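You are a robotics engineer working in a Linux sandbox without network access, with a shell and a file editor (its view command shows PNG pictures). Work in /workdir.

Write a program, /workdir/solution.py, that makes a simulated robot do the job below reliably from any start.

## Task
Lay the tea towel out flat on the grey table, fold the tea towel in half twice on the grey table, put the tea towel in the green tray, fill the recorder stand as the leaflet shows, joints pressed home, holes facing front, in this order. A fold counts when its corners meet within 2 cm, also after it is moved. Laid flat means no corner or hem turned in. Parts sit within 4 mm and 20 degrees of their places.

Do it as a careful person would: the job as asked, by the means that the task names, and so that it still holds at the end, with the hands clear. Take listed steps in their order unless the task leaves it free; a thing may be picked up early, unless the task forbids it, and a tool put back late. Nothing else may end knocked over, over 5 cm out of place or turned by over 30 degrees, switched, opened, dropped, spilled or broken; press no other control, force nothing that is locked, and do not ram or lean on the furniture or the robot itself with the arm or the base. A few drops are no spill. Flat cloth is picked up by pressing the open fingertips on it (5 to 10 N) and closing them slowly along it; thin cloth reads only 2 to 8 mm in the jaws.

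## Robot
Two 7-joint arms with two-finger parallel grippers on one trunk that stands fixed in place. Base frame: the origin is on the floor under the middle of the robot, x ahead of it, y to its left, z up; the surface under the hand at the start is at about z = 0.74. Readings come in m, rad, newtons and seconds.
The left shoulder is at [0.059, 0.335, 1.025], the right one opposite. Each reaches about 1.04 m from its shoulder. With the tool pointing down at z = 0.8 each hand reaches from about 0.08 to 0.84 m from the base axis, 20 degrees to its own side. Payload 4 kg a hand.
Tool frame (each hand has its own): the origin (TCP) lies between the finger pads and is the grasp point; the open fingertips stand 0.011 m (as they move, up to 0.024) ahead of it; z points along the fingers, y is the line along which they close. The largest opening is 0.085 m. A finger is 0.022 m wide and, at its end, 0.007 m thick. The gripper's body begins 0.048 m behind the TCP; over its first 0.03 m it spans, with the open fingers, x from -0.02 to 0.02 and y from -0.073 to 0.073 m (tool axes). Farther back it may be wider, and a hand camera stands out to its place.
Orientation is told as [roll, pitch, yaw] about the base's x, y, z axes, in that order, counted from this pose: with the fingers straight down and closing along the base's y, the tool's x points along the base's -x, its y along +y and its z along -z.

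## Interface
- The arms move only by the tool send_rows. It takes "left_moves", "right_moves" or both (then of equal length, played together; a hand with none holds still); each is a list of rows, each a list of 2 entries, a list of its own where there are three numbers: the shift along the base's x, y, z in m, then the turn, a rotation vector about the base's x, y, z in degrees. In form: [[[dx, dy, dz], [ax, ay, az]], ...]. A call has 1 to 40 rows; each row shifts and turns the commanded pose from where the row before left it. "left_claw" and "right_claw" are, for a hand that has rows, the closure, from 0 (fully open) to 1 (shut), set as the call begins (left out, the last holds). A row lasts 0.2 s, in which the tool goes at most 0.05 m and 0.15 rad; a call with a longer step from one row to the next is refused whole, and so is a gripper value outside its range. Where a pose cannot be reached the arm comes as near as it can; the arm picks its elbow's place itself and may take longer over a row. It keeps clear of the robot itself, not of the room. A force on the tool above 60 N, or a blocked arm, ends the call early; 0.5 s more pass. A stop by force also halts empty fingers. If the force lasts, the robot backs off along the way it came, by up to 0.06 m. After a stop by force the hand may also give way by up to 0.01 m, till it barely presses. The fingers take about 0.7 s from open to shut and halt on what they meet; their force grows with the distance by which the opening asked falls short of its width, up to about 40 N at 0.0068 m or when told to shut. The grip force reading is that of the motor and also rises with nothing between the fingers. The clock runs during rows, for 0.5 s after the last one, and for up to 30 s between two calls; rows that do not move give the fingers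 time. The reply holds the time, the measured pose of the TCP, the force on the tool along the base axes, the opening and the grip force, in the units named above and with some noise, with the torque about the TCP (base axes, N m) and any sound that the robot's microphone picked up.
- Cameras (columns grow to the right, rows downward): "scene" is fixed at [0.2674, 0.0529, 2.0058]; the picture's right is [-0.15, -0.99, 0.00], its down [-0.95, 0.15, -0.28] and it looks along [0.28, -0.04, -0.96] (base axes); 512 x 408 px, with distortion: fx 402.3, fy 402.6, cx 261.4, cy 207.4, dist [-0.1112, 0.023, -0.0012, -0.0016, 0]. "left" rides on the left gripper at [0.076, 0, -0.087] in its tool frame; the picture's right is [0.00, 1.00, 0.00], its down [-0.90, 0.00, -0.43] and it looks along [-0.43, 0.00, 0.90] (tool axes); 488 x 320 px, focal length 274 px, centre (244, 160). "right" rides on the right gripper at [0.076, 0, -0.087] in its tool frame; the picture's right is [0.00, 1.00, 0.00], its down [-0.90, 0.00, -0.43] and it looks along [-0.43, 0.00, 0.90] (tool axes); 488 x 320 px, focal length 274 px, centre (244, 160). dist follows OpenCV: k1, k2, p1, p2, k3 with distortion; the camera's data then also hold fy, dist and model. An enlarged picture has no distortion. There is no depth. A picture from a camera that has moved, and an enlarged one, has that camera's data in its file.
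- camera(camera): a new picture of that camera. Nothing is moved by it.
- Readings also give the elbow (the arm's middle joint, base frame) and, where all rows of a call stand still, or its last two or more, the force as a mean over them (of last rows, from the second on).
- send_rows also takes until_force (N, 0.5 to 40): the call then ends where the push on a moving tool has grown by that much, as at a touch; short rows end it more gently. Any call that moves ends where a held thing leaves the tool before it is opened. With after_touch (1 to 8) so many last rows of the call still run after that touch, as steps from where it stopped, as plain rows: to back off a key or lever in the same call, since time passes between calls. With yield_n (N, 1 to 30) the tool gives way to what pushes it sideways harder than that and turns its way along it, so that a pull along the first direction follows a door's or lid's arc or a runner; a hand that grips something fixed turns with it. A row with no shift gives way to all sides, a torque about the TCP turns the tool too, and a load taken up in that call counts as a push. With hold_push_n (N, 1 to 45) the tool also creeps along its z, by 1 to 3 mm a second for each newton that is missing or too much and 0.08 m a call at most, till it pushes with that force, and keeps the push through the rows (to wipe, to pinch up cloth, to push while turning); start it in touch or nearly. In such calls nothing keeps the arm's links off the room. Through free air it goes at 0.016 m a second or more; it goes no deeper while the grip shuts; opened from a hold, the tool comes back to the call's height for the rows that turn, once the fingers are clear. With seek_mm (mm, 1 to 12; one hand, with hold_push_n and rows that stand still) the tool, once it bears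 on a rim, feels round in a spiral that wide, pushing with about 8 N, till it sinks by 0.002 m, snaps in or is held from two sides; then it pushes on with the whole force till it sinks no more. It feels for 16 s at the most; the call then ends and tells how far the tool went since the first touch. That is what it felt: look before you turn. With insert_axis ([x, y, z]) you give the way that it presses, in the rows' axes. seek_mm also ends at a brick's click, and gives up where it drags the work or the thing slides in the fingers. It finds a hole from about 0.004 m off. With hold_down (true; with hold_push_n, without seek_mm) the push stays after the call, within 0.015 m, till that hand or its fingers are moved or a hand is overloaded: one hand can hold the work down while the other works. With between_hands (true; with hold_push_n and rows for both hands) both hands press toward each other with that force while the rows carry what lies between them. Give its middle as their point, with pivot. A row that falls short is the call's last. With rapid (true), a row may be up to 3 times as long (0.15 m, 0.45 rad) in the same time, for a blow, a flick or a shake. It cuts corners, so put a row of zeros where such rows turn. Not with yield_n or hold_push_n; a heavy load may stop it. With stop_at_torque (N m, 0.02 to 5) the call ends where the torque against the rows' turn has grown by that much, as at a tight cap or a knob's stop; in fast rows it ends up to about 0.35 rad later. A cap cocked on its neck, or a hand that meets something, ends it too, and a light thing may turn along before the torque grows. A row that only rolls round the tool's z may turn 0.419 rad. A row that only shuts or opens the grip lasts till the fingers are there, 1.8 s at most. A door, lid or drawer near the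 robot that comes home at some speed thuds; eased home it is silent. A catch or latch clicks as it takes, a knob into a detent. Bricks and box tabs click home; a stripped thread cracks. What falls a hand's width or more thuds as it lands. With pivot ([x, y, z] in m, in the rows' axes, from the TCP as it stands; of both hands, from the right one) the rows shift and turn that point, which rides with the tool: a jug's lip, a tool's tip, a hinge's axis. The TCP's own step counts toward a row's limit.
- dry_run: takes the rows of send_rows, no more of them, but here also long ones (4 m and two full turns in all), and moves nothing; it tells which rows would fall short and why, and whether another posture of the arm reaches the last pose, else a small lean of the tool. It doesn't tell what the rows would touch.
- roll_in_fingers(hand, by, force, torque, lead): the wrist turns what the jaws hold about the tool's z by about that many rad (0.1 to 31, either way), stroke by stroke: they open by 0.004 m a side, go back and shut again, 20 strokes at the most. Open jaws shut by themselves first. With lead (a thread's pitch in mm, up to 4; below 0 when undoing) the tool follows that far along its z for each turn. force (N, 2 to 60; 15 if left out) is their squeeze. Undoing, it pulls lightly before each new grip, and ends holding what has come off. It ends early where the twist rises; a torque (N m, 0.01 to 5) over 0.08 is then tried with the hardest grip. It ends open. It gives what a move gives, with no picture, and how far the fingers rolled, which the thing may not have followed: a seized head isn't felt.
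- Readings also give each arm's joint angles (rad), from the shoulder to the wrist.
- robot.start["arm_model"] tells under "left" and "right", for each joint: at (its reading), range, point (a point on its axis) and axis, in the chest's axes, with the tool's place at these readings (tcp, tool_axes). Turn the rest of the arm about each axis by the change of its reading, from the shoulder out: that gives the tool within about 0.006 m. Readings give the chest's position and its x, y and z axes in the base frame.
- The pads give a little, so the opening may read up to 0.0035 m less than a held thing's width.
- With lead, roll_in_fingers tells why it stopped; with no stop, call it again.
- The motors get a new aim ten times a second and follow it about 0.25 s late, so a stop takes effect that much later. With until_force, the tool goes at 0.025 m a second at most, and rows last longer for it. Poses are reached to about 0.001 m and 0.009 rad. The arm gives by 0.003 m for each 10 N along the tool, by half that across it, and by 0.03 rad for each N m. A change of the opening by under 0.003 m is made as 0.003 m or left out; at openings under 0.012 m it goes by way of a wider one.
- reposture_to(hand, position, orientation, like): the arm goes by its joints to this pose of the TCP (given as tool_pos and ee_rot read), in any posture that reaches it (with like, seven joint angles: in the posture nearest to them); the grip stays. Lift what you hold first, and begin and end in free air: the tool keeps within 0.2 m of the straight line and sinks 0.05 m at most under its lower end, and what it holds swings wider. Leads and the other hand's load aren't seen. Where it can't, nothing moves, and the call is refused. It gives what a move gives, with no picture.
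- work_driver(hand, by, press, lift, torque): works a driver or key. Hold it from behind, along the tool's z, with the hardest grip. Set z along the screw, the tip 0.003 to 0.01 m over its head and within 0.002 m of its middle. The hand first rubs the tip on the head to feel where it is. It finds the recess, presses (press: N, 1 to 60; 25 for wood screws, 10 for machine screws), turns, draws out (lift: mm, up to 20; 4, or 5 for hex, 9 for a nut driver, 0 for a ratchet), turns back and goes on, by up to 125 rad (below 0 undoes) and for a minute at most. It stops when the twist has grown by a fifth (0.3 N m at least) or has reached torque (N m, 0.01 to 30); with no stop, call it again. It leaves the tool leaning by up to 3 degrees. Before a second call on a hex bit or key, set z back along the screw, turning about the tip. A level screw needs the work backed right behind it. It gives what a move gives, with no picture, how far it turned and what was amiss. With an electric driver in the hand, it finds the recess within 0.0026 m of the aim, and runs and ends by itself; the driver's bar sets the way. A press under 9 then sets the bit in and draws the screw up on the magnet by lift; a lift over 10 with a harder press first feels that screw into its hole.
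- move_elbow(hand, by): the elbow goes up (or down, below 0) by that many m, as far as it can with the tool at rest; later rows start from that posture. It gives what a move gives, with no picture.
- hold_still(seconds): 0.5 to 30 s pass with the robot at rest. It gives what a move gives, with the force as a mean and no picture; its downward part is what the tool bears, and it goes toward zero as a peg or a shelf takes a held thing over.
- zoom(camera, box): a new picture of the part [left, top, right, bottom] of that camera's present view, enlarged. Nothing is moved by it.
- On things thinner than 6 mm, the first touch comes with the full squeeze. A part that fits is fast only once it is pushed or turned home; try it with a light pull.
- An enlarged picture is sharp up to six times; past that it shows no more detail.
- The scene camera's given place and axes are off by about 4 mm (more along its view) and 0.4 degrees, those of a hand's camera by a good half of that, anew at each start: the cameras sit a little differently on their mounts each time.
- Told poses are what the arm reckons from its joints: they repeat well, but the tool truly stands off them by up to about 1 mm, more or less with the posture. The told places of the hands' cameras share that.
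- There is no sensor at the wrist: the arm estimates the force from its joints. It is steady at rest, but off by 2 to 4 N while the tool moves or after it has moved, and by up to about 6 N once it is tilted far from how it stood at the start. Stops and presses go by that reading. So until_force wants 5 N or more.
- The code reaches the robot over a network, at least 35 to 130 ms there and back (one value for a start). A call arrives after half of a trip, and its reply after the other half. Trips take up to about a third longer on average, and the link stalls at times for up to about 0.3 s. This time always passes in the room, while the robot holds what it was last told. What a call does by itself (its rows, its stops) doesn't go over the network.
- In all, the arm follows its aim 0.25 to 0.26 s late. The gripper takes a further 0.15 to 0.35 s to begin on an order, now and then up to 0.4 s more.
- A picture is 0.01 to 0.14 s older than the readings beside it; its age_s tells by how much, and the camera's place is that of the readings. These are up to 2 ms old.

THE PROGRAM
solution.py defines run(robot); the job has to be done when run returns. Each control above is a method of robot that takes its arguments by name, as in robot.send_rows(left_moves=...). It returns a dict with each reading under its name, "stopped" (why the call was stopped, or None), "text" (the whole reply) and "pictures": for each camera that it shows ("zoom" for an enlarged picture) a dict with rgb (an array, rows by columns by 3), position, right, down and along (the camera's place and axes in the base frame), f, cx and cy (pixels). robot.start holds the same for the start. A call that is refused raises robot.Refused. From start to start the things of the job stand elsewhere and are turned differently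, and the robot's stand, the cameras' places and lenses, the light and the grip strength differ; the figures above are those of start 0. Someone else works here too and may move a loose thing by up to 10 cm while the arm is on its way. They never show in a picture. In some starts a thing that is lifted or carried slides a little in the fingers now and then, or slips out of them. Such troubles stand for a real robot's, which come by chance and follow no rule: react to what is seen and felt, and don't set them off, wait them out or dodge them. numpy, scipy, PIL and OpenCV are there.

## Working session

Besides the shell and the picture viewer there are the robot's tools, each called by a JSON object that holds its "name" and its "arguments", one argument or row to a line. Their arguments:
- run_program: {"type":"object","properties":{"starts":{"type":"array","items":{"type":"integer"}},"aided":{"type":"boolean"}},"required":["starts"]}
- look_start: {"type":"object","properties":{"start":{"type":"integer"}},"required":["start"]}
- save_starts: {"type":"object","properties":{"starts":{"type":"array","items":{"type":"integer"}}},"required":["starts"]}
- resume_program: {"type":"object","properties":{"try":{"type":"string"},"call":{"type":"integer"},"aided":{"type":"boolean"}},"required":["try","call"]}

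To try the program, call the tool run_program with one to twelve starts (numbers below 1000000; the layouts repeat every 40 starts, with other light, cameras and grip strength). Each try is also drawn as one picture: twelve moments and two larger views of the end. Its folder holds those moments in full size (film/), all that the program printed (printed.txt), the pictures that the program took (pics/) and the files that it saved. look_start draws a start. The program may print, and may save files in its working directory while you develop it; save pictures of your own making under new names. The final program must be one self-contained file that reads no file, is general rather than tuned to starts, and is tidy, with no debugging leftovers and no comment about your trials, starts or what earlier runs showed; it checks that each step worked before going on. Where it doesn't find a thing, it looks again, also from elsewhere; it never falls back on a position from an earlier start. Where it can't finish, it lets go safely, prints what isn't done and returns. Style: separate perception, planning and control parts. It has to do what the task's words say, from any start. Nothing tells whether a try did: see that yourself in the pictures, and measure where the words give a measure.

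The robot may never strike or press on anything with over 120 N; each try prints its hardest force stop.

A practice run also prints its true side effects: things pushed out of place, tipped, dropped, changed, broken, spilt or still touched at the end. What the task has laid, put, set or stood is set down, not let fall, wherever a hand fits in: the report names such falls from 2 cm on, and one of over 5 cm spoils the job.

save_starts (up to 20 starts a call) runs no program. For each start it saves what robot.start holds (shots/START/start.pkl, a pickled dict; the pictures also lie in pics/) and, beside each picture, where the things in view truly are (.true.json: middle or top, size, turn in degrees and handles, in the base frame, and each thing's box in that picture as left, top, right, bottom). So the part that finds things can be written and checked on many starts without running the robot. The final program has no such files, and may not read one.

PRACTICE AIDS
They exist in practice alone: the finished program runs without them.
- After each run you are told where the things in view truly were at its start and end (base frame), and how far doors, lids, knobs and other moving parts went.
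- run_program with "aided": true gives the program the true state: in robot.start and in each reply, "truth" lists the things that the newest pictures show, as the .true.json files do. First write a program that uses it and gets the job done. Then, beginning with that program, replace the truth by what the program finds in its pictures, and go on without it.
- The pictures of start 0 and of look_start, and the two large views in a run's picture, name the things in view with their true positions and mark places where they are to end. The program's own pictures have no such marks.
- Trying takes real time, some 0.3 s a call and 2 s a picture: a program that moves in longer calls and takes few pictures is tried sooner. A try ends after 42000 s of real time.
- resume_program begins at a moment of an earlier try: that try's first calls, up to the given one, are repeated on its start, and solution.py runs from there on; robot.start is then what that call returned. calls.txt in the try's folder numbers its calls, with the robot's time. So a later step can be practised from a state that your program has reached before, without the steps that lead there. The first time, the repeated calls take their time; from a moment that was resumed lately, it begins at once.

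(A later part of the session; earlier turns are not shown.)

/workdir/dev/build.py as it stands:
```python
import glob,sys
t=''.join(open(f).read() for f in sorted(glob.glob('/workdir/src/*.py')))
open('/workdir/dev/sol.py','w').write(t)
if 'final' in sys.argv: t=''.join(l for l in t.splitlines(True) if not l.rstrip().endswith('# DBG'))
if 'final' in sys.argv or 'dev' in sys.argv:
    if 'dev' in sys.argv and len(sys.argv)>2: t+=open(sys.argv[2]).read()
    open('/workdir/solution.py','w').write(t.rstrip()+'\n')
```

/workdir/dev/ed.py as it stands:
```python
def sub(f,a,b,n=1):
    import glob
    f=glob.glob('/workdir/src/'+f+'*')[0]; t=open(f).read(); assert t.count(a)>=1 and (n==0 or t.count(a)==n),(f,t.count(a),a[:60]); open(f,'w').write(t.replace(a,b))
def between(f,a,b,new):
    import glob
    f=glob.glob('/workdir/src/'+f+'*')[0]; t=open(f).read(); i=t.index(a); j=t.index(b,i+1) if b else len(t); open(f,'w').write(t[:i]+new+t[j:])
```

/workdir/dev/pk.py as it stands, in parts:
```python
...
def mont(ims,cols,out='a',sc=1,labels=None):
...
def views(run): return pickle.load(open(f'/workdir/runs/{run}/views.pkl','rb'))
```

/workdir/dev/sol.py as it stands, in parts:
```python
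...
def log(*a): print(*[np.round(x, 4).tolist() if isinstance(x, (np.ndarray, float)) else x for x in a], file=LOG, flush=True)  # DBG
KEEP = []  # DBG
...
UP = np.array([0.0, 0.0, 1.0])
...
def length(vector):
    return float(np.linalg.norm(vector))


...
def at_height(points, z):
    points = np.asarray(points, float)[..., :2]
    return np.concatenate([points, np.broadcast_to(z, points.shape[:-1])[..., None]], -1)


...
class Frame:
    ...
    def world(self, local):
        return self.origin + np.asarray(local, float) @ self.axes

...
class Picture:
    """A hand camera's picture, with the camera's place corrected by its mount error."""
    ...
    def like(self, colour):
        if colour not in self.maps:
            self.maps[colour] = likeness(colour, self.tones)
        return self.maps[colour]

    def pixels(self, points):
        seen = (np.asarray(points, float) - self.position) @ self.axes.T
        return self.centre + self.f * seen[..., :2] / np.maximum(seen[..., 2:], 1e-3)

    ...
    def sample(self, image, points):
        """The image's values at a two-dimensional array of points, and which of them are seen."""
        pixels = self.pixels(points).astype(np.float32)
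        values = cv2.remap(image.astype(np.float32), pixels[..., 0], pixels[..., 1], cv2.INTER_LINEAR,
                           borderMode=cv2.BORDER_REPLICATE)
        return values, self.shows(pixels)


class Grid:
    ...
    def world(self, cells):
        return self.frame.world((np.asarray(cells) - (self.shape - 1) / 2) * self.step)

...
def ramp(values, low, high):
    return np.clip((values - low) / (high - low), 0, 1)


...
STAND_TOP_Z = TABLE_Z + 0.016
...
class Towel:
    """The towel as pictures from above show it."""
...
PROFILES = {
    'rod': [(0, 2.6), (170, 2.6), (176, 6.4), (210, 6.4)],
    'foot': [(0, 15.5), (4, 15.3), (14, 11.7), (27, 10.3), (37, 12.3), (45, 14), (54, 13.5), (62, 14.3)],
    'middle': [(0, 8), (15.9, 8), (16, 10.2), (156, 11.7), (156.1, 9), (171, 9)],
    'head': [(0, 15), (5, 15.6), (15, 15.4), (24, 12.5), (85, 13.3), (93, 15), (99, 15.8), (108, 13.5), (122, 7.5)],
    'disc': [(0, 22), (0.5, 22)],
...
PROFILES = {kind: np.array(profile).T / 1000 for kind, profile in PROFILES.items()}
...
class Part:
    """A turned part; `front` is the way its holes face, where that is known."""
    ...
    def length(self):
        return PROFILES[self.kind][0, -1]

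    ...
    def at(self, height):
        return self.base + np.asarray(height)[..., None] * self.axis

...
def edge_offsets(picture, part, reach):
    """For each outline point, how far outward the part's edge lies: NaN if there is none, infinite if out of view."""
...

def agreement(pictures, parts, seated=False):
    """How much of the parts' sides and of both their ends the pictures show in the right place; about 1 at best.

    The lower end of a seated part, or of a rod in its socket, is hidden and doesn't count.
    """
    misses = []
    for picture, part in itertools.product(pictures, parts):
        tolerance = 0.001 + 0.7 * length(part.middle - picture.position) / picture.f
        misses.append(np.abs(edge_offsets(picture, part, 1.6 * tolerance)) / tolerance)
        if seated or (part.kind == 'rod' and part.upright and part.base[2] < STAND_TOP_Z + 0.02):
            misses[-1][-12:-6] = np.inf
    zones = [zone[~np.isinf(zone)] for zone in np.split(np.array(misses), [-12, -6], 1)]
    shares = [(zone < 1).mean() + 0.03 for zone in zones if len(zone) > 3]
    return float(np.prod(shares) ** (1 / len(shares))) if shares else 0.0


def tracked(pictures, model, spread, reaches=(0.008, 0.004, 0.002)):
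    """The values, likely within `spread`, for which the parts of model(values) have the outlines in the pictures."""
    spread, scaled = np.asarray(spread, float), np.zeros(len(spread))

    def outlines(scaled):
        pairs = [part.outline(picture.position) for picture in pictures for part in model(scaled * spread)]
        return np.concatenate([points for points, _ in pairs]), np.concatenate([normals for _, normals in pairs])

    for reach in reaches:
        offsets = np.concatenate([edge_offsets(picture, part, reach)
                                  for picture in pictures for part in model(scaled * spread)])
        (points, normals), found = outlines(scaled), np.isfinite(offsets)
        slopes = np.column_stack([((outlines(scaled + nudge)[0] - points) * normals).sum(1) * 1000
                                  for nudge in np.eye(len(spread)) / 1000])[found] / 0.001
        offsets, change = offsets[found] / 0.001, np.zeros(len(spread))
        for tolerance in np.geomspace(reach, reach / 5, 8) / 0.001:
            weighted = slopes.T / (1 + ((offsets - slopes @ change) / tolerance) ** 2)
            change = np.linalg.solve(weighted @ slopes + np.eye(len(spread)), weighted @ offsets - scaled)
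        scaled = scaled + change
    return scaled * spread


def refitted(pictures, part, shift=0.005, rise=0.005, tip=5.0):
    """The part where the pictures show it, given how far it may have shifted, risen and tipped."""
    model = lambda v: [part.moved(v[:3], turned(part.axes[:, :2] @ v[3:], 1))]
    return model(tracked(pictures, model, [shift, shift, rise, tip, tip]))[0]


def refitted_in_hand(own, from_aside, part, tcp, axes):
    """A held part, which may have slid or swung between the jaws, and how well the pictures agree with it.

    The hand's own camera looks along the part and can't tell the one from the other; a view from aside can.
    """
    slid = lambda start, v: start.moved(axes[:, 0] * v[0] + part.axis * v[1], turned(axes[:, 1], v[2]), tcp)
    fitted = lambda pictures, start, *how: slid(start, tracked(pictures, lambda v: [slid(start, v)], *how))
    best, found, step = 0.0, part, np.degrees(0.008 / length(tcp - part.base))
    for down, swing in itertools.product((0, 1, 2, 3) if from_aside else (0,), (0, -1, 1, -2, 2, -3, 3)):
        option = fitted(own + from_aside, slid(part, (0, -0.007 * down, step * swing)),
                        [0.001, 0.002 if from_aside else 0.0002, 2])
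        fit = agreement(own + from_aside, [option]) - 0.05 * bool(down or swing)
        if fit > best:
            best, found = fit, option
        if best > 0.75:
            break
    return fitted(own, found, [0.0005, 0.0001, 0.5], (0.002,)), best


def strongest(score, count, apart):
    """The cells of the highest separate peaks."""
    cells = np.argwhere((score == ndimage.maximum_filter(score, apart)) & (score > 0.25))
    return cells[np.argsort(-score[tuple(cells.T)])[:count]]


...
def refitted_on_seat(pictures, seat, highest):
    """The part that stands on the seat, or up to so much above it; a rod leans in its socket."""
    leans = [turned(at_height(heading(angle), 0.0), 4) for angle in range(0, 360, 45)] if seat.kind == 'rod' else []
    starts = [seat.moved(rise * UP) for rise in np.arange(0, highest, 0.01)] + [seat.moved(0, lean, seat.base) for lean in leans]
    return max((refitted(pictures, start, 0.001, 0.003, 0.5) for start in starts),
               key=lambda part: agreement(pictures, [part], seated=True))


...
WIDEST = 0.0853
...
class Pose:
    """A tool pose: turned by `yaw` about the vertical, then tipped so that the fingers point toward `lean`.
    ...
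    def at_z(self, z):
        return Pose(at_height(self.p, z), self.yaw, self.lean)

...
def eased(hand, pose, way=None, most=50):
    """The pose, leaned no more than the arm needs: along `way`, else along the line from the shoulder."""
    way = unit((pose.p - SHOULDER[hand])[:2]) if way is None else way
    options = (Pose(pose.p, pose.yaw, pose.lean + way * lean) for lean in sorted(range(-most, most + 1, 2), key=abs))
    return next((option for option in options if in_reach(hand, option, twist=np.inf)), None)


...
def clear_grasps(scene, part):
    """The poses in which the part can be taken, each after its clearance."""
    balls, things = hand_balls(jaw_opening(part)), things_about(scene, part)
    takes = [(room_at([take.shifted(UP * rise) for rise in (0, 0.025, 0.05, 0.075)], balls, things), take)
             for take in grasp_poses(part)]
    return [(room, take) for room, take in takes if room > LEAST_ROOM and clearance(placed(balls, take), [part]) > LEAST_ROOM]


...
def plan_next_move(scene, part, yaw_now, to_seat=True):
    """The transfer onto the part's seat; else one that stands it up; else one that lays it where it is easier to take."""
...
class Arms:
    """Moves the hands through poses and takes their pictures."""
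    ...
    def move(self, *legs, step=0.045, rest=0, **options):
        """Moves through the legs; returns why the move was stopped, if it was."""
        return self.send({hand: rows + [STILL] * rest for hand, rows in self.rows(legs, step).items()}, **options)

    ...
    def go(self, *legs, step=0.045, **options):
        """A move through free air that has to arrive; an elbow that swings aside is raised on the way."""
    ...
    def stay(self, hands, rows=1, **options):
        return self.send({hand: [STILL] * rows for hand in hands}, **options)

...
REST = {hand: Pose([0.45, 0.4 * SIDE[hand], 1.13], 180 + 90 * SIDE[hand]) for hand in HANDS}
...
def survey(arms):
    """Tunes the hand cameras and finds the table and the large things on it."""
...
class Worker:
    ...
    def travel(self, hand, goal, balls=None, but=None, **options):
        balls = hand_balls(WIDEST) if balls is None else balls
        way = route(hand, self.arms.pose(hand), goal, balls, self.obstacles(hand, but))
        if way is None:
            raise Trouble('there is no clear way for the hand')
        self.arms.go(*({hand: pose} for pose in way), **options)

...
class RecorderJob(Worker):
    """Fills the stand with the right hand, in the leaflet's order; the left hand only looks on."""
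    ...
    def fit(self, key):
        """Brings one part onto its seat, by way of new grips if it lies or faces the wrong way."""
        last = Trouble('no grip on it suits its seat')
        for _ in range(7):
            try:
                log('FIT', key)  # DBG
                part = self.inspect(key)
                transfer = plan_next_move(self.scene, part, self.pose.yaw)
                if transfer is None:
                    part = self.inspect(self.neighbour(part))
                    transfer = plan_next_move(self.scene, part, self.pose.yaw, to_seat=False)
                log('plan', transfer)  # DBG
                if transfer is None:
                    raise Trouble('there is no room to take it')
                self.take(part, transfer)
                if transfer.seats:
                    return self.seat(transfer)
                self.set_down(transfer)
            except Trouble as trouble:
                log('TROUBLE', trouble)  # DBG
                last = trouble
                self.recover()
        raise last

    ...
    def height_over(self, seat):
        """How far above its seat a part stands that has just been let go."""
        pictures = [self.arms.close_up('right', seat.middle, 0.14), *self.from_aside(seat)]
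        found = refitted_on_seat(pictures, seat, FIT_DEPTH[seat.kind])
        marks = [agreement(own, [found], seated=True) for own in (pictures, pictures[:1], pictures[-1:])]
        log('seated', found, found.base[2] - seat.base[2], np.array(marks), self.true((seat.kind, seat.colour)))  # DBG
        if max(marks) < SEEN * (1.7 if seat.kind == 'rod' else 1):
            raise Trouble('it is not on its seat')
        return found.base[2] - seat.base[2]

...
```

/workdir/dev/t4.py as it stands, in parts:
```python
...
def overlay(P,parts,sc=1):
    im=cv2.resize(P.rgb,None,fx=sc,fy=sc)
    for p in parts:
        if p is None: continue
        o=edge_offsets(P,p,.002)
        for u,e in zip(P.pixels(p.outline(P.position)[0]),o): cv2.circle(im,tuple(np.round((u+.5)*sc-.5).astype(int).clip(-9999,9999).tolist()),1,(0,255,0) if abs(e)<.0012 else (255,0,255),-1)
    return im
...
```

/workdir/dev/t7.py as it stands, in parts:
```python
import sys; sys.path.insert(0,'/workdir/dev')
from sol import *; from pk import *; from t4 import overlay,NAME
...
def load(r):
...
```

{"name": "run_program", "arguments": {
  "starts": [62,76],
  "aided": true
}}

```text
start 62: the program ran to its end; ended at 581 s after 290 calls; force stops 0; side effects: none; picture: runs/034_start62/film.png
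truly, at the start (base frame, m): tea towel middle [0.583, 0.112, 0.76], its own corners [[0.485, 0.049, 0.75], [0.53, 0.103, 0.741], [0.731, 0.066, 0.764], [0.542, 0.217, 0.742]], 27% lying open; grey table top [0.576, 0.053, 0.74], turned -91.0 degrees; towel tray top [0.57, 0.385, 0.744], turned -81.0 degrees; recorder stand middle [0.468, -0.073, 0.765], turned -73.0 degrees; cleaning rod middle [0.563, -0.347, 0.855], turned -94.0 degrees; cream foot joint middle [0.386, -0.254, 0.781], turned 56.0 degrees; red foot joint middle [0.304, -0.336, 0.781], turned -94.0 degrees; blue foot joint middle [0.309, -0.268, 0.781], turned -94.0 degrees; cream middle joint middle [0.432, -0.345, 0.835], turned -94.0 degrees; cream head joint middle [0.5, -0.281, 0.811], turned -94.0 degrees; red middle joint middle [0.496, -0.349, 0.835], turned -94.0 degrees; red head joint middle [0.436, -0.277, 0.811], turned -94.0 degrees; blue middle joint middle [0.564, -0.285, 0.835], turned -94.0 degrees; blue head joint middle [0.383, -0.362, 0.763], turned -50.0 degrees; drying board middle [0.434, -0.311, 0.759], turned -94.0 degrees; leaflet middle [0.77, -0.224, 0.873], turned -85.0 degrees
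truly, at the end (base frame, m): tea towel middle [0.583, 0.112, 0.759], its own corners [[0.491, 0.047, 0.747], [0.53, 0.103, 0.741], [0.731, 0.066, 0.764], [0.542, 0.217, 0.742]], 27% lying open; grey table top [0.576, 0.053, 0.74], turned -91.0 degrees; towel tray top [0.57, 0.385, 0.744], turned -81.0 degrees; recorder stand middle [0.468, -0.073, 0.765], turned -73.0 degrees; cleaning rod middle [0.577, -0.033, 0.861], turned -94.0 degrees; cream foot joint middle [0.367, -0.104, 0.787], turned -74.0 degrees; red foot joint middle [0.439, -0.081, 0.787], turned -74.0 degrees; blue foot joint middle [0.486, 0.022, 0.754], turned 25.0 degrees; cream middle joint middle [0.367, -0.104, 0.888], turned -73.0 degrees; cream head joint middle [0.368, -0.104, 1.019], turned -73.0 degrees; red middle joint middle [0.439, -0.081, 0.888], turned -75.0 degrees; red head joint middle [0.439, -0.081, 1.019], turned -73.0 degrees; blue middle joint middle [0.564, -0.285, 0.835], turned -94.0 degrees; blue head joint middle [0.383, -0.362, 0.763], turned -50.0 degrees; green tray middle [0.57, 0.385, 0.755], turned -81.0 degrees; drying board middle [0.435, -0.311, 0.759], turned -94.0 degrees

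start 76: the program ran to its end; ended at 639 s after 336 calls; force stops 0; side effects: none; picture: runs/034_start76/film.png
truly, at the start (base frame, m): tea towel middle [0.486, 0.074, 0.757], its own corners [[0.389, 0.022, 0.755], [0.453, 0.073, 0.741], [0.649, 0.028, 0.761], [0.46, 0.206, 0.741]], 30% lying open; grey table top [0.593, 0.044, 0.74], turned -87.0 degrees; towel tray top [0.473, 0.345, 0.744], turned -96.0 degrees; recorder stand middle [0.474, -0.141, 0.765], turned -117.0 degrees; cleaning rod middle [0.668, -0.444, 0.855], turned -99.0 degrees; cream foot joint middle [0.485, -0.354, 0.781], turned -98.0 degrees; red foot joint middle [0.431, -0.485, 0.754], turned 161.0 degrees; blue foot joint middle [0.422, -0.345, 0.781], turned -98.0 degrees; cream middle joint middle [0.538, -0.431, 0.835], turned -98.0 degrees; cream head joint middle [0.611, -0.373, 0.811], turned -98.0 degrees; red middle joint middle [0.601, -0.44, 0.835], turned -98.0 degrees; red head joint middle [0.548, -0.364, 0.811], turned -98.0 degrees; blue middle joint middle [0.675, -0.383, 0.835], turned -98.0 degrees; blue head joint middle [0.475, -0.422, 0.811], turned -98.0 degrees; drying board middle [0.543, -0.397, 0.759], turned -98.0 degrees; leaflet middle [0.825, -0.277, 0.873], turned -88.0 degrees
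truly, at the end (base frame, m): tea towel middle [0.486, 0.074, 0.757], its own corners [[0.389, 0.022, 0.755], [0.453, 0.073, 0.741], [0.649, 0.028, 0.761], [0.46, 0.206, 0.741]], 30% lying open; grey table top [0.593, 0.044, 0.74], turned -87.0 degrees; towel tray top [0.473, 0.345, 0.744], turned -96.0 degrees; recorder stand middle [0.474, -0.141, 0.765], turned -117.0 degrees; cleaning rod middle [0.58, -0.191, 0.861], turned -99.0 degrees; cream foot joint middle [0.381, -0.094, 0.787], turned -117.0 degrees; red foot joint middle [0.431, -0.485, 0.754], turned 161.0 degrees; blue foot joint middle [0.514, -0.162, 0.787], turned -122.0 degrees; cream middle joint middle [0.381, -0.093, 0.888], turned -118.0 degrees; cream head joint middle [0.381, -0.093, 1.019], turned -118.0 degrees; red middle joint middle [0.646, -0.096, 0.826], turned -98.0 degrees; red head joint middle [0.536, -0.284, 0.801], turned -99.0 degrees; blue middle joint middle [0.514, -0.162, 0.888], turned -120.0 degrees; blue head joint middle [0.514, -0.162, 1.019], turned -119.0 degrees; green tray middle [0.473, 0.345, 0.755], turned -96.0 degrees
```

```bash
cd /workdir; python dev/rs.py 034
```

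```text
== 034_start62
or: i.98 i.98 h.95 H(-1,-1).91 s1.03 d1 S-.0001 .95 [.577 -.033 .861] 4 176.0 wantNone 
bf: i.90 h.28 H(20,5).59 s.73 d4 S.01 .07 [.486 .022 .754] 91 -65.0 want-163 TROUBLE it is not on its seat 
bf: i.81 i1.01 TROUBLE there is no room to take it 
bf: i.80 i1.01 TROUBLE there is no room to take it 
bf: i.81 i.99 TROUBLE there is no room to take it 
bf: i.81 i1.01 TROUBLE there is no room to take it 
bf: i.80 i1.01 TROUBLE there is no room to take it 
bf: i.80 i1.01 TROUBLE there is no room to take it 
rf: i1.03 h1.03 H(1,-0).87 s.66 d1 S.0018 .85 [.44 -.081 .787] 1 -164.0 want-163 
cf: i1.03 i.13 h.87 H(0,1).59 s.77 d-1 S.0008 .93 [.368 -.103 .787] 0 -163.0 want-163 
rm: i1.03 h.89 H(0,2).63 s.77 d2 snap d-3 S-.0003 .90 [.439 -.081 .888] 0 -165.0 want-163 
cm: i.31 h.59 H(-3,12).54 s.43 d-7 d-7 S.0057 .89 [.369 -.104 .892] 1 -162.0 want-162 PRESS snap 
rh: i1.01 h1.00 H(1,-0).89 s.54 d6 snap d1 S.0002 .96 [.439 -.081 1.019] 0 -163.0 want-162 
ch: i.93 h.98 H(0,0).56 s.42 d5 snap d-0 S.0006 .97 [.368 -.104 1.019] 0 -163.0 want-162 RESULT ['the blue foot is not in the stand (there is no room to take it)', 'the blue middle is not in the stand (the joint below it is missing)', 'the blue head is not in    #290 t581 l<[

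== 034_start76
or: i.96 i1.03 h1.00 H(1,1).76 s.98 d-1 S-.0 .96 [.577 -.194 .861] 2 172.0 wantNone 
bf: i.98 h.93 H(0,0).81 s.88 d1 S.0009 .94 [.515 -.162 .788] 3 148.0 want153 
rf: i.68 i1.01 i.99 REGRIP h.86 H(1,0).42 
rf: i.69 i1.03 i1.03 REGRIP h1.03 H(-1,-0).87 
rf: i.67 i1.03 i.99 REGRIP h1.03 H(-1,-0).83 
rf: i.68 i1.03 i1.03 REGRIP h.92 H(-0,0).50 
rf: i.69 i1.03 i1.03 REGRIP h1.03 H(1,-0).98 
rf: i.68 i1.03 TROUBLE there is no room to take it 
rf: i.69 i1.03 TROUBLE there is no room to take it 
cf: i1.03 h1.03 H(0,0).68 s.56 d-0 S.0002 .93 [.381 -.093 .787] 0 153.0 want153 
bm: i.98 h.86 H(2,-0).60 s.56 d16 d4 snap d-1 S.0 .86 [.514 -.163 .888] 0 15.0 want153 
cm: i.97 h.95 H(-2,12).48 s.33 d-7 d-8 S.0038 .88 [.382 -.094 .892] 1 152.0 want153 PRESS snap 
bh: i1.03 h1.00 H(1,-0).65 s.56 d5 snap d0 S.0005 1.00 [.514 -.162 1.019] 0 151.0 want153 
ch: i.99 h.98 H(-1,1).74 s.66 d4 snap d-0 S.0007 .94 [.381 -.093 1.019] 0 152.0 want153 RESULT ['the red foot is not in the stand (there is no room to take it)', 'the red middle is not in the stand (the joint below it is missing)', 'the red head is not in th    #336 t639 l<[
```

```bash
cd /workdir && grep 'in hand\|^plan' runs/034_start62/log.txt | sed -n '3,4p;11,12p' | cut -c1-200; cat > /tmp/t.py <<'E'
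import sys; sys.path.insert(0,'/workdir/dev')
from t7 import *
V=views('034_start62'); P=lambda i:Picture(V[i],V[i]['mount'],V[i]['grey'])
ims=[]
for key in (('foot','blue'),('middle','cream')):
  i=next(i for i,v in enumerate(V) if v['hand']=='left' and i>12 and v['truth'].get(NAME(*key),{}).get('centre',[0,0,0])[2]>.84)
  t=V[i]['truth'][NAME(*key)]; part=Part(*key,np.array(t['centre'])-UP*PROFILES[key[0]][0,-1]/2)
  for j in (i,i+1,i+2):
    p=P(j); o=edge_offsets(p,part,.0025); print(''.join('-' if np.isinf(x) else 'n' if np.isnan(x) else 'X' if abs(x)<.0015 else 'o' for x in o))
    ims+=[overlay(p,[part])]
  if key[1]=='cream': ims+=[np.dstack([P(j).like('cream')*255]*3).astype('u1') for j in (i,i+1,i+2)]
mont(ims,3,sc=.8)
E
python /tmp/t.py
```

```text
plan Transfer(take=<[0.3098, -0.2661, 0.8066] y97 l30@-83>, put=<[0.5102, -0.0571, 0.8123] y118 l30@-62>, opening=np.float64(0.045), target=[blue foot [0.5114, -0.0593, 0.787] tilt 0.0@0 front -162], 
in hand [0.0195, -0.0, 0.005] 0.5933 1 [blue foot [0.5055, -0.048, 0.8635] tilt 19.8@119 front -161] ('T', [0.501, -0.04, 0.859], 0, -163.0)
plan Transfer(take=<[0.4324, -0.3446, 0.8922] y336 l0@-63>, put=<[0.3684, -0.1036, 0.944] y357 l0@0>, opening=np.float64(0.037399999999999996), target=[cream middle [0.3684, -0.1036, 0.8875] tilt 0.0@
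in hand [-0.003, -0.0, 0.0121] 0.5438 1 [cream middle [0.3921, -0.1046, 0.9315] tilt 1.4@177 front -163] ('T', [0.391, -0.105, 0.943], 0, -163.0)
X-XXXXXXXnnnX-XXXXXXXnnnXXXXXXnnnnnn
n--------XoXn--------XXXnonnnnoXXXXX
n--------XoXn--------XXXnonnnno----X
XXXXXXXXXXXXXXXXnnnnnnnnXXXXXXnnnnno
-XXXXXXXnnnn-XXXXXXXXonnXXXXXXn----n
-XXXXX-------XXXXX------XXXXXX------
(768, 1170, 3)
```

View /workdir/view/a.png

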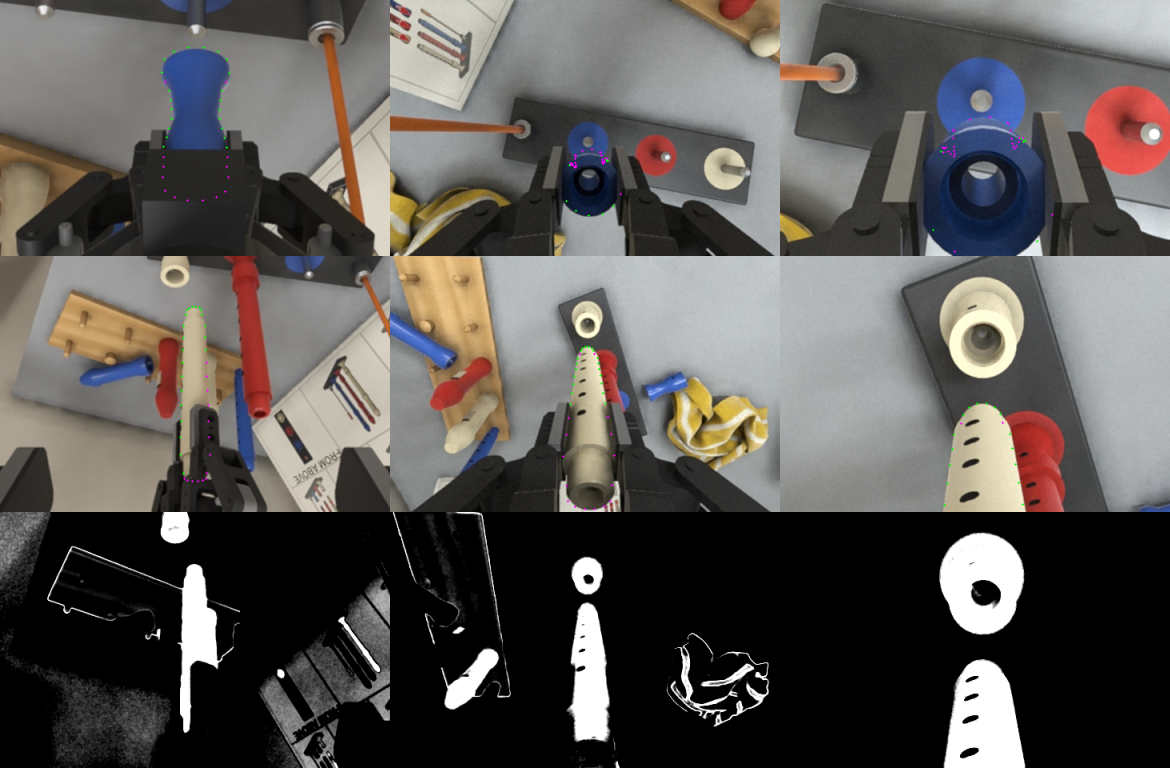

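```bash
cd /workdir && cat > /tmp/e.py <<'E'
import sys; sys.path.insert(0,'dev')
from ed import *
between('40_','def agreement(','def tracked(','''def agreement(pictures, parts, hidden=None):
    """How much of the parts' sides and of both their ends the pictures show in the right place; about 1 at best.

    The end named as hidden doesn't count, nor does the tip of a rod in a socket.
    """
    misses = []
    for picture, part in itertools.product(pictures, parts):
        tolerance = 0.001 + 0.7 * length(part.middle - picture.position) / picture.f
        misses.append(np.abs(edge_offsets(picture, part, 1.6 * tolerance)) / tolerance)
        if part.kind == 'rod' and part.upright and part.base[2] < STAND_TOP_Z + 0.02:
            hidden = 'base'
    zones = zip(('sides', 'base', 'top'), np.split(np.array(misses), [-12, -6], 1))
    zones = [zone[~np.isinf(zone)] for name, zone in zones if name != hidden]
    shares = [(zone < 1).mean() + 0.03 for zone in zones if len(zone) > 3]
    return float(np.prod(shares) ** (1 / len(shares))) if shares else 0.0


''')
between('40_',"    best, found, step = 0.0, part,","def strongest(",'''    mark = lambda option: np.mean([agreement(pictures, [option], 'top') for pictures in (own, from_aside) if pictures])
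    step = np.degrees(0.008 / length(tcp - part.base))
    options = [part] + [fitted(own + from_aside, slid(part, (0, -0.007 * down, step * swing)),
                               [0.001, 0.002 if from_aside else 0.0002, 2])
                        for down in range(4 if from_aside else 1) for swing in range(-3, 4)]
    found = max(options, key=lambda option: mark(option) - 0.2 * ramp(length(option.base - part.base), 0.002, 0.008))
    return fitted(own, found, [0.0005, 0.0001, 0.5], (0.002,)), mark(found)


''')
sub('40_',"[part], seated=True)","[part], 'base')")
sub('90_',"[found], seated=True)","[found], 'base')")
sub('90_',"""                if transfer is None:
                    part = self.inspect""","""                if transfer is None:
                    pickle.dump((self.scene, part), open('noroom.pkl', 'wb')) if not os.path.exists('noroom.pkl') else 0  # DBG
                    part = self.inspect""")
E
python /tmp/e.py; sed -i '/noroom.pkl/d' src/90_recorder.py; cat > dev/x1.py <<'E'


def run(robot):
    try:
        arms=Arms(robot); scene,pics=survey(arms)
        tw=Towel(pics,scene.table.world([-.05,0]),.755,.002)
        job=RecorderJob(arms,scene); job.travel('right',REST['right'])
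        g=eased('left',Pose(at_height(tw.centre,.77),180)); job.travel('left',g.at_z(.88),opening=.07); arms.move({'left':g},until_force=8); arms.stay(['left'],opening=0)
        t=eased('left',Pose(at_height(scene.tray.origin,.8),180))
        arms.go({'left':eased('left',g.at_z(1.05))},{'left':eased('left',t.at_z(1.05))},{'left':t.at_z(.83)},step=.03); arms.stay(['left'],opening=WIDEST)
        job.travel('left',REST['left'])
        log('RESULT',job.run())
    except Exception:
        import traceback; log(traceback.format_exc())
    finally: pickle.dump(KEEP,open('views.pkl','wb'))
E
python dev/build.py dev dev/x1.py; cat > /tmp/t.py <<'E'
import sys; sys.path.insert(0,'/workdir/dev')
from sol import *
sc=pickle.load(open(f'/tmp/scene_029_start76.pkl','rb')); p=sc.loose['foot','red']
for k in [('rod','orange'),('foot','blue'),('head','blue')]: sc.loose.pop(k)
print(clear_grasps(sc,p)[:5]); print(plan_next_move(sc,p,180))
E
python /tmp/t.py;  grep survey runs/034_start76/log.txt | cut -c1-100; grep -m1 'inspect .red foot' runs/034_start76/log.txt
```

```text
[(0.014, <[0.4277, -0.494, 0.7664] y70 l31@-110>), (0.009898613345324287, <[0.4268, -0.4966, 0.7665] y70 l21@-110>), (0.014, <[0.4258, -0.4902, 0.771] y67 l32@-94>), (0.014, <[0.4245, -0.4938, 0.7711] y68 l23@-86>), (0.014, <[0.429, -0.4991, 0.7704] y251 l15@-152>)]
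Transfer(take=<[0.431, -0.4851, 0.7641] y250 l1@-110>, put=<[0.365, 0.0912, 0.7662] y375 l2@-75>, opening=np.float64(0.039), target=[red foot [0.366, 0.0911, 0.7555] tilt 90.0@15 front None], room=0.014, seats=False)
survey Frame(origin=array([0.59346098, 0.05096121]), angle=np.float64(3.0)) [Frame(origin=array([0.4
inspect [red foot [0.4312, -0.4861, 0.7534] tilt 90.3@-110 front None] 0.6862 ('T', [0.431, -0.485, 0.754], 91, 71.0)
```

{"name": "run_program", "arguments": {
  "starts": [62,76,79,67],
  "aided": true
}}

```text
start 62: the program ran to its end; ended at 986 s after 469 calls; force stops 0; side effects: none; picture: runs/035_start62/film.png
truly, at the start (base frame, m): tea towel middle [0.583, 0.112, 0.76], its own corners [[0.485, 0.049, 0.75], [0.53, 0.103, 0.741], [0.731, 0.066, 0.764], [0.542, 0.217, 0.742]], 27% lying open; grey table top [0.576, 0.053, 0.74], turned -91.0 degrees; towel tray top [0.57, 0.385, 0.744], turned -81.0 degrees; recorder stand middle [0.468, -0.073, 0.765], turned -73.0 degrees; cleaning rod middle [0.563, -0.347, 0.855], turned -94.0 degrees; cream foot joint middle [0.386, -0.254, 0.781], turned 56.0 degrees; red foot joint middle [0.304, -0.336, 0.781], turned -94.0 degrees; blue foot joint middle [0.309, -0.268, 0.781], turned -94.0 degrees; cream middle joint middle [0.432, -0.345, 0.835], turned -94.0 degrees; cream head joint middle [0.5, -0.281, 0.811], turned -94.0 degrees; red middle joint middle [0.496, -0.349, 0.835], turned -94.0 degrees; red head joint middle [0.436, -0.277, 0.811], turned -94.0 degrees; blue middle joint middle [0.564, -0.285, 0.835], turned -94.0 degrees; blue head joint middle [0.383, -0.362, 0.763], turned -50.0 degrees; drying board middle [0.434, -0.311, 0.759], turned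 -94.0 degrees; leaflet middle [0.77, -0.224, 0.873], turned -85.0 degrees
truly, at the end (base frame, m): tea towel middle [0.572, 0.387, 0.764], its own corners [[0.496, 0.364, 0.745], [0.621, 0.36, 0.745], [0.683, 0.333, 0.746], [0.567, 0.428, 0.745]], 25% lying open; grey table top [0.576, 0.053, 0.74], turned -91.0 degrees; towel tray top [0.57, 0.385, 0.744], turned -81.0 degrees; recorder stand middle [0.468, -0.073, 0.765], turned -73.0 degrees; cleaning rod middle [0.581, -0.035, 0.861], turned -95.0 degrees; cream foot joint middle [0.368, -0.104, 0.787], turned -74.0 degrees; red foot joint middle [0.44, -0.082, 0.787], turned -74.0 degrees; blue foot joint middle [0.511, -0.06, 0.787], turned -75.0 degrees; cream middle joint middle [0.368, -0.104, 0.888], turned -73.0 degrees; cream head joint middle [0.368, -0.104, 1.019], turned -72.0 degrees; red middle joint middle [0.44, -0.082, 0.888], turned -74.0 degrees; red head joint middle [0.44, -0.082, 1.019], turned -73.0 degrees; blue middle joint middle [0.511, -0.06, 0.888], turned -74.0 degrees; blue head joint middle [0.511, -0.06, 1.019], turned -73.0 degrees; green tray middle [0.57, 0.385, 0.755], turned -81.0 degrees; drying board middle [0.434, -0.311, 0.759], turned -94.0 degrees

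start 76: the program ran to its end; ended at 784 s after 391 calls; force stops 0; side effects: none; picture: runs/035_start76/film.png
truly, at the start (base frame, m): tea towel middle [0.486, 0.074, 0.757], its own corners [[0.389, 0.022, 0.755], [0.453, 0.073, 0.741], [0.649, 0.028, 0.761], [0.46, 0.206, 0.741]], 30% lying open; grey table top [0.593, 0.044, 0.74], turned -87.0 degrees; towel tray top [0.473, 0.345, 0.744], turned -96.0 degrees; recorder stand middle [0.474, -0.141, 0.765], turned -117.0 degrees; cleaning rod middle [0.668, -0.444, 0.855], turned -99.0 degrees; cream foot joint middle [0.485, -0.354, 0.781], turned -98.0 degrees; red foot joint middle [0.431, -0.485, 0.754], turned 161.0 degrees; blue foot joint middle [0.422, -0.345, 0.781], turned -98.0 degrees; cream middle joint middle [0.538, -0.431, 0.835], turned -98.0 degrees; cream head joint middle [0.611, -0.373, 0.811], turned -98.0 degrees; red middle joint middle [0.601, -0.44, 0.835], turned -98.0 degrees; red head joint middle [0.548, -0.364, 0.811], turned -98.0 degrees; blue middle joint middle [0.675, -0.383, 0.835], turned -98.0 degrees; blue head joint middle [0.475, -0.422, 0.811], turned -98.0 degrees; drying board middle [0.543, -0.397, 0.759], turned -98.0 degrees; leaflet middle [0.825, -0.277, 0.873], turned -88.0 degrees
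truly, at the end (base frame, m): tea towel middle [0.449, 0.338, 0.776], its own corners [[0.384, 0.314, 0.745], [0.404, 0.34, 0.745], [0.549, 0.316, 0.746], [0.459, 0.375, 0.748]], 16% lying open; grey table top [0.593, 0.044, 0.74], turned -87.0 degrees; towel tray top [0.473, 0.345, 0.744], turned -96.0 degrees; recorder stand middle [0.474, -0.142, 0.765], turned -117.0 degrees; cleaning rod middle [0.573, -0.193, 0.861], turned -98.0 degrees; cream foot joint middle [0.381, -0.094, 0.787], turned -117.0 degrees; red foot joint middle [0.448, -0.128, 0.787], turned -117.0 degrees; blue foot joint middle [0.514, -0.162, 0.787], turned -123.0 degrees; cream middle joint middle [0.381, -0.093, 0.888], turned -118.0 degrees; cream head joint middle [0.381, -0.093, 1.019], turned -118.0 degrees; red middle joint middle [0.448, -0.128, 0.888], turned -119.0 degrees; red head joint middle [0.448, -0.128, 1.019], turned -118.0 degrees; blue middle joint middle [0.514, -0.162, 0.888], turned -120.0 degrees; blue head joint middle [0.514, -0.162, 1.019], turned -119.0 degrees; green tray middle [0.473, 0.345, 0.755], turned -96.0 degrees

start 79: the program ran to its end; ended at 754 s after 368 calls; force stops 0; side effects: none; picture: runs/035_start79/film.png
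truly, at the start (base frame, m): tea towel middle [0.641, 0.069, 0.759], its own corners [[0.533, 0.03, 0.747], [0.609, 0.078, 0.741], [0.795, 0.03, 0.741], [0.612, 0.181, 0.741]], 27% lying open; grey table top [0.662, 0.056, 0.74], turned -87.0 degrees; towel tray top [0.603, 0.361, 0.744], turned -100.0 degrees; recorder stand middle [0.57, -0.14, 0.765], turned -62.0 degrees; cleaning rod middle [0.743, -0.367, 0.855], turned -89.0 degrees; cream foot joint middle [0.531, -0.32, 0.781], turned 139.0 degrees; red foot joint middle [0.485, -0.377, 0.781], turned -89.0 degrees; blue foot joint middle [0.484, -0.309, 0.781], turned -89.0 degrees; cream middle joint middle [0.613, -0.375, 0.835], turned -89.0 degrees; cream head joint middle [0.676, -0.306, 0.811], turned -89.0 degrees; red middle joint middle [0.677, -0.374, 0.835], turned -89.0 degrees; red head joint middle [0.586, -0.309, 0.764], turned 153.0 degrees; blue middle joint middle [0.74, -0.305, 0.835], turned -89.0 degrees; blue head joint middle [0.549, -0.376, 0.811], turned -89.0 degrees; drying board middle [0.612, -0.341, 0.759], turned -89.0 degrees
truly, at the end (base frame, m): tea towel middle [0.591, 0.343, 0.769], its own corners [[0.471, 0.301, 0.751], [0.601, 0.289, 0.745], [0.643, 0.303, 0.747], [0.555, 0.396, 0.745]], 20% lying open; grey table top [0.662, 0.056, 0.74], turned -87.0 degrees; towel tray top [0.603, 0.361, 0.744], turned -100.0 degrees; recorder stand middle [0.57, -0.139, 0.765], turned -62.0 degrees; cleaning rod middle [0.672, -0.08, 0.861], turned -86.0 degrees; cream foot joint middle [0.477, -0.189, 0.787], turned -65.0 degrees; red foot joint middle [0.544, -0.154, 0.787], turned -64.0 degrees; blue foot joint middle [0.609, -0.118, 0.787], turned -65.0 degrees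; cream middle joint middle [0.477, -0.189, 0.888], turned -58.0 degrees; cream head joint middle [0.477, -0.189, 1.019], turned -63.0 degrees; red middle joint middle [0.544, -0.154, 0.888], turned -63.0 degrees; red head joint middle [0.543, -0.154, 1.019], turned -62.0 degrees; blue middle joint middle [0.609, -0.118, 0.888], turned -64.0 degrees; blue head joint middle [0.61, -0.121, 1.019], turned -66.0 degrees; green tray middle [0.603, 0.361, 0.755], turned -100.0 degrees; drying board middle [0.612, -0.341, 0.759], turned -89.0 degrees

start 67: the program ran to its end; ended at 649 s after 327 calls; force stops 0; side effects: none; picture: runs/035_start67/film.png
truly, at the start (base frame, m): tea towel middle [0.597, 0.019, 0.754], its own corners [[0.463, 0.029, 0.741], [0.566, 0.014, 0.741], [0.761, -0.032, 0.741], [0.592, 0.138, 0.741]], 32% lying open; towel tray top [0.62, 0.377, 0.744], turned -71.0 degrees; recorder stand middle [0.512, -0.255, 0.765], turned -95.0 degrees; cleaning rod middle [0.55, -0.403, 0.855], turned -87.0 degrees; cream foot joint middle [0.352, -0.353, 0.781], turned -87.0 degrees; blue foot joint middle [0.29, -0.377, 0.781], turned 8.0 degrees; cream middle joint middle [0.42, -0.417, 0.835], turned -87.0 degrees; cream head joint middle [0.48, -0.346, 0.811], turned -87.0 degrees; red middle joint middle [0.484, -0.413, 0.835], turned -87.0 degrees; red head joint middle [0.416, -0.349, 0.811], turned -87.0 degrees; blue middle joint middle [0.544, -0.342, 0.835], turned -87.0 degrees; blue head joint middle [0.356, -0.421, 0.811], turned -87.0 degrees; drying board middle [0.418, -0.383, 0.759], turned -87.0 degrees; leaflet middle [0.756, -0.375, 0.873], turned -96.0 degrees; green tray middle [0.62, 0.377, 0.755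], turned -71.0 degrees
truly, at the end (base frame, m): tea towel middle [0.619, 0.353, 0.776], its own corners [[0.512, 0.329, 0.745], [0.605, 0.317, 0.745], [0.688, 0.355, 0.746], [0.617, 0.402, 0.747]], 18% lying open; grey table top [0.583, 0.001, 0.74], turned -96.0 degrees; towel tray top [0.62, 0.377, 0.744], turned -71.0 degrees; recorder stand middle [0.512, -0.255, 0.765], turned -95.0 degrees; cleaning rod middle [0.624, -0.258, 0.861], turned -86.0 degrees; cream foot joint middle [0.408, -0.245, 0.787], turned -97.0 degrees; red foot joint middle [0.482, -0.252, 0.787], turned -97.0 degrees; blue foot joint middle [0.556, -0.26, 0.787], turned -94.0 degrees; cream middle joint middle [0.408, -0.245, 0.888], turned -98.0 degrees; cream head joint middle [0.408, -0.245, 1.019], turned -99.0 degrees; red middle joint middle [0.482, -0.252, 0.888], turned -96.0 degrees; red head joint middle [0.482, -0.252, 1.019], turned -98.0 degrees; blue middle joint middle [0.556, -0.26, 0.888], turned -99.0 degrees; blue head joint middle [0.556, -0.26, 1.019], turned -97.0 degrees; drying board middle [0.418, -0.383, 0.759], turned -87.0 degrees; green tray middle [0.62, 0.377, 0.755], turned -71.0 degrees
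```

```bash
cd /workdir; python dev/rs.py 035 | sed 's/ \[[-. 0-9]*\]//; s/\.0 want/ w/' | cut -c1-260
```

```text
== 035_start62
or: i.98 i.98 h.93 H(-1,-1).99 s1.03 d1 S-.0006 .88 4 176 wNone 
bf: i.90 h.28 H(13,25).71 s.70 d-12 TROUBLE its seat was not felt H(-26,-9).37 
bf: i1.01 h1.03 H(-1,2).91 s.88 d-2 S.0004 .91 0 -165 w-163 
rf: i1.03 h1.03 H(1,-0).82 s.64 d1 S.0017 .78 1 -164 w-163 
cf: i.97 i.07 h.87 H(-0,-0).71 s.77 d-2 S.0011 .94 0 -165 w-163 
bm: i.29 i.28 TROUBLE it is not where it was seen 
bm: i.29 i.28 TROUBLE it is not where it was seen 
bm: i.29 i.27 TROUBLE it is not where it was seen 
bm: i.29 i.28 TROUBLE it is not where it was seen 
bm: i.29 i.28 TROUBLE it is not where it was seen 
bm: i.29 i.28 TROUBLE it is not where it was seen 
bm: i.30 h.72 H(3,-2).97 s.58 d6 snap d2 S-.0001 .89 0 -164 w-163 
rm: i1.03 h.99 H(3,-4).90 s.56 d7 snap d3 S.0005 .89 0 -164 w-163 
cm: i.30 h.58 H(1,-2).87 s.51 d8 snap d2 S.0007 .89 0 -163 w-162 
bh: i.97 i1.03 REGRIP h1.00 H(-0,-0).98 
bh: i1.03 i1.03 REGRIP h1.03 H(0,0)1.03 
bh: i1.03 h1.00 H(1,-0).87 s.51 d4 snap d-0 S.0017 .97 0 -163 w-162 
rh: i1.03 h.92 H(1,0).95 s.56 d5 snap d1 S.0013 .96 0 -163 w-162 
ch: i1.01 h.98 H(0,0).86 s.42 d16 d16 d5 snap d0 S.001 .98 0 -162 w-163 RESULT []    #469 t986 l<[

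== 035_start67
or: i.84 i.98 h.95 H(-2,1).92 s.98 d-1 S.0002 .97 4 -176 wNone 
bf: i.90 i.63 REGRIP h.25 H(-0,1)1.03 
bf: i1.01 h1.03 H(-1,0).68 s.94 d-1 S.002 .76 0 176 w175 
rf: i1.03 h1.03 H(-0,-0).90 s.82 d-1 S.0013 .92 1 172 w175 
cf: i.97 h.90 H(-1,0).81 s.92 d-4 S.0013 .96 0 174 w175 
bm: i.28 i.77 i.70 i.70 i.28 i.28 h.27 H(1,-1).97 s.60 d5 snap d1 S.0005 .90 0 171 w175 
rm: i.91 h.58 H(2,-2).97 s.58 d4 snap d2 S.0007 .91 0 174 w175 
cm: i.28 i.60 i.81 i.30 i.72 h.79 H(0,1).91 s.60 d4 snap d0 S.0007 .93 0 172 w175 
bh: i1.00 h.86 H(2,-0).86 s.61 snap d1 S.0018 .97 0 173 w175 
rh: i1.01 h.89 H(1,-0).87 s.64 d6 snap d1 S.0012 .97 0 172 w175 
ch: i.70 h.63 H(0,2).94 s.55 d4 snap d-1 S.0015 .98 0 171 w175 RESULT []    #327 t648 l<[

== 035_start76
or: i.96 i1.03 h.44 H(1,-1).96 s.98 d-0 S-.0039 .97 1 172 wNone 
bf: i.98 h.90 H(-2,2).86 s.88 d6 S.0068 .89 4 147 w153 PRESS 
rf: i.69 i1.03 i.99 REGRIP h.82 H(1,0).90 
rf: i.79 i1.03 REGRIP h1.01 H(-0,-0)1.00 
rf: i.71 i1.03 REGRIP h1.03 H(14,8)1.03 
rf: i.03 i.06 TROUBLE it is not where it was seen 
rf: i1.03 i.78 h1.03 H(1,1).89 s.75 d-2 S-.0022 .79 0 153 w152 
cf: i.99 h1.03 H(-0,1).84 s.56 d-0 S-.0028 .76 1 153 w153 
bm: i.95 h.78 H(4,-2).96 s.51 d5 snap d1 S-.0017 .90 0 15 w153 
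rm: i1.03 h1.01 H(2,-0).94 s.55 d3 snap d-1 S-.0026 .87 0 151 w153 
cm: i1.03 h1.03 H(0,-0).89 s.53 d5 snap d0 S-.0007 .67 0 152 w153 
bh: i1.03 h1.00 H(0,0).88 s.51 d14 d15 d14 d14 d4 snap d-1 S-.001 1.01 0 151 w152 
rh: i1.03 h.95 H(-1,2).88 s.57 d4 snap d-2 S-.0018 .96 0 152 w153 
ch: i.99 h.98 H(0,0).94 s.48 d4 snap d-1 S-.0014 1.03 0 152 w153 RESULT []    #391 t784 l<[

== 035_start79
or: i.98 i1.00 h.98 H(0,0).95 s.53 d0 S-.0014 .97 4 -179 wNone 
bf: i.97 h.99 H(-1,1).88 s.99 d0 S-.0002 .96 0 -152 w-152 
rf: i1.01 h1.03 H(-1,2).88 s.71 d-1 S.002 .79 2 -154 w-152 
cf: i1.03 i.09 i.78 h.84 H(-2,-2).77 s.67 d-1 S-.0003 .98 0 -155 w-152 
bm: i.85 h.72 H(1,-0).94 s.60 d5 snap d-0 S.0002 .93 0 -151 w-151 
rm: i1.03 h.81 H(0,0).95 s.53 snap d-0 S-.001 .91 0 -153 w-152 
cm: i.30 h.97 H(-1,-0).89 s.47 d5 snap d1 S-.0008 .93 0 -147 w-152 
bh: i1.01 h.51 H(1,1).92 s.72 d5 snap d0 S.0003 .94 1 -154 w-152 
rh: i1.03 i.99 i.99 REGRIP h.98 H(-1,-0).97 
rh: i1.03 i.99 TROUBLE there is no room to take it 
rh: i1.03 i.99 REGRIP h.70 H(-0,-0).25 
rh: i1.03 i.98 REGRIP h.96 H(1,-0).76 
rh: i.99 i1.01 h.92 H(-0,2).95 s.54 d4 snap d-2 S-.0001 1.01 1 -152 w-152 
ch: i.70 h.89 H(1,0).93 s.55 d4 snap d-1 S.0005 1.01 0 -153 w-152 RESULT []    #368 t754 l<[
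```

```bash
cd /workdir && cat > /tmp/t.py <<'E'
import sys; sys.path.insert(0,'/workdir/dev')
from t7 import *
ims=[]
for r,key in (('035_start62',('middle','blue')),('035_start67',('middle','blue')),('035_start79',('middle','cream'))):
  V=views(r); P=lambda i:Picture(V[i],V[i]['mount'],V[i]['grey'])
  def ok(v):
    t=v['truth'].get(NAME(*key)); return t and 450<v['f']<500 and length(Picture(v).pixels(np.array(t['centre']))-[244,160])<25
  i=next(i for i,v in enumerate(V) if ok(v)); p=P(i)
  t=V[i]['truth'][NAME(*key)]; part=refitted([p],Part(*key,np.array(t['centre'])-UP*.0855),.002,.0002,.1)
  print((edge_offsets(p,part,.004)*1e3).round(1)[-14:],p.sample(p.tones,part.at([[.16,.168]]))[0].round(2).ravel())
  ims+=[overlay(p,[part])[:,150:340],np.dstack([p.like(key[1])*255]*3).astype('u1')[:,150:340]]
mont(ims,6)
E
python /tmp/t.py; grep -B1 -A0 'in hand \[0.01' runs/035_start76/log.txt | cut -c1-170
```

```text
[ 0.   0.2  nan  nan  nan  nan  nan  nan -0.4  0.   0.2  0.2 -0.2 -0.4] [-0.46  0.62 -0.76 -0.34  0.56 -0.87]
[ 0.4  0.6 -2.  -0.2 -0.4 -0.2 -0.4 -1.  -0.6 -0.6 -0.6 -0.6 -0.8 -1. ] [-0.26  0.43 -1.06 -0.16  0.78 -2.51]
[ 0.2  0.4  nan  nan  nan  nan  2.5  nan  0.2  0.2  0.4  0.4  0.2 -0.6] [ 0.06 -0.19  0.1   0.07 -0.18 -0.09]
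(320, 1140, 3)
   #147 t331 r<[0.4964, 0.012, 0.8706] y285 l51@105> F[-2.9, -2.9, -0.7] g0.0263 e[0.38, -0.32, 1.3]  
in hand [0.014, -0.0, 0.0077] 1.03 0 [red foot [0.4913, 0.0312, 0.8492] tilt 16.3@-75 front None] ('T', [0.493, 0.025, 0.845], 0, -97.0)
```

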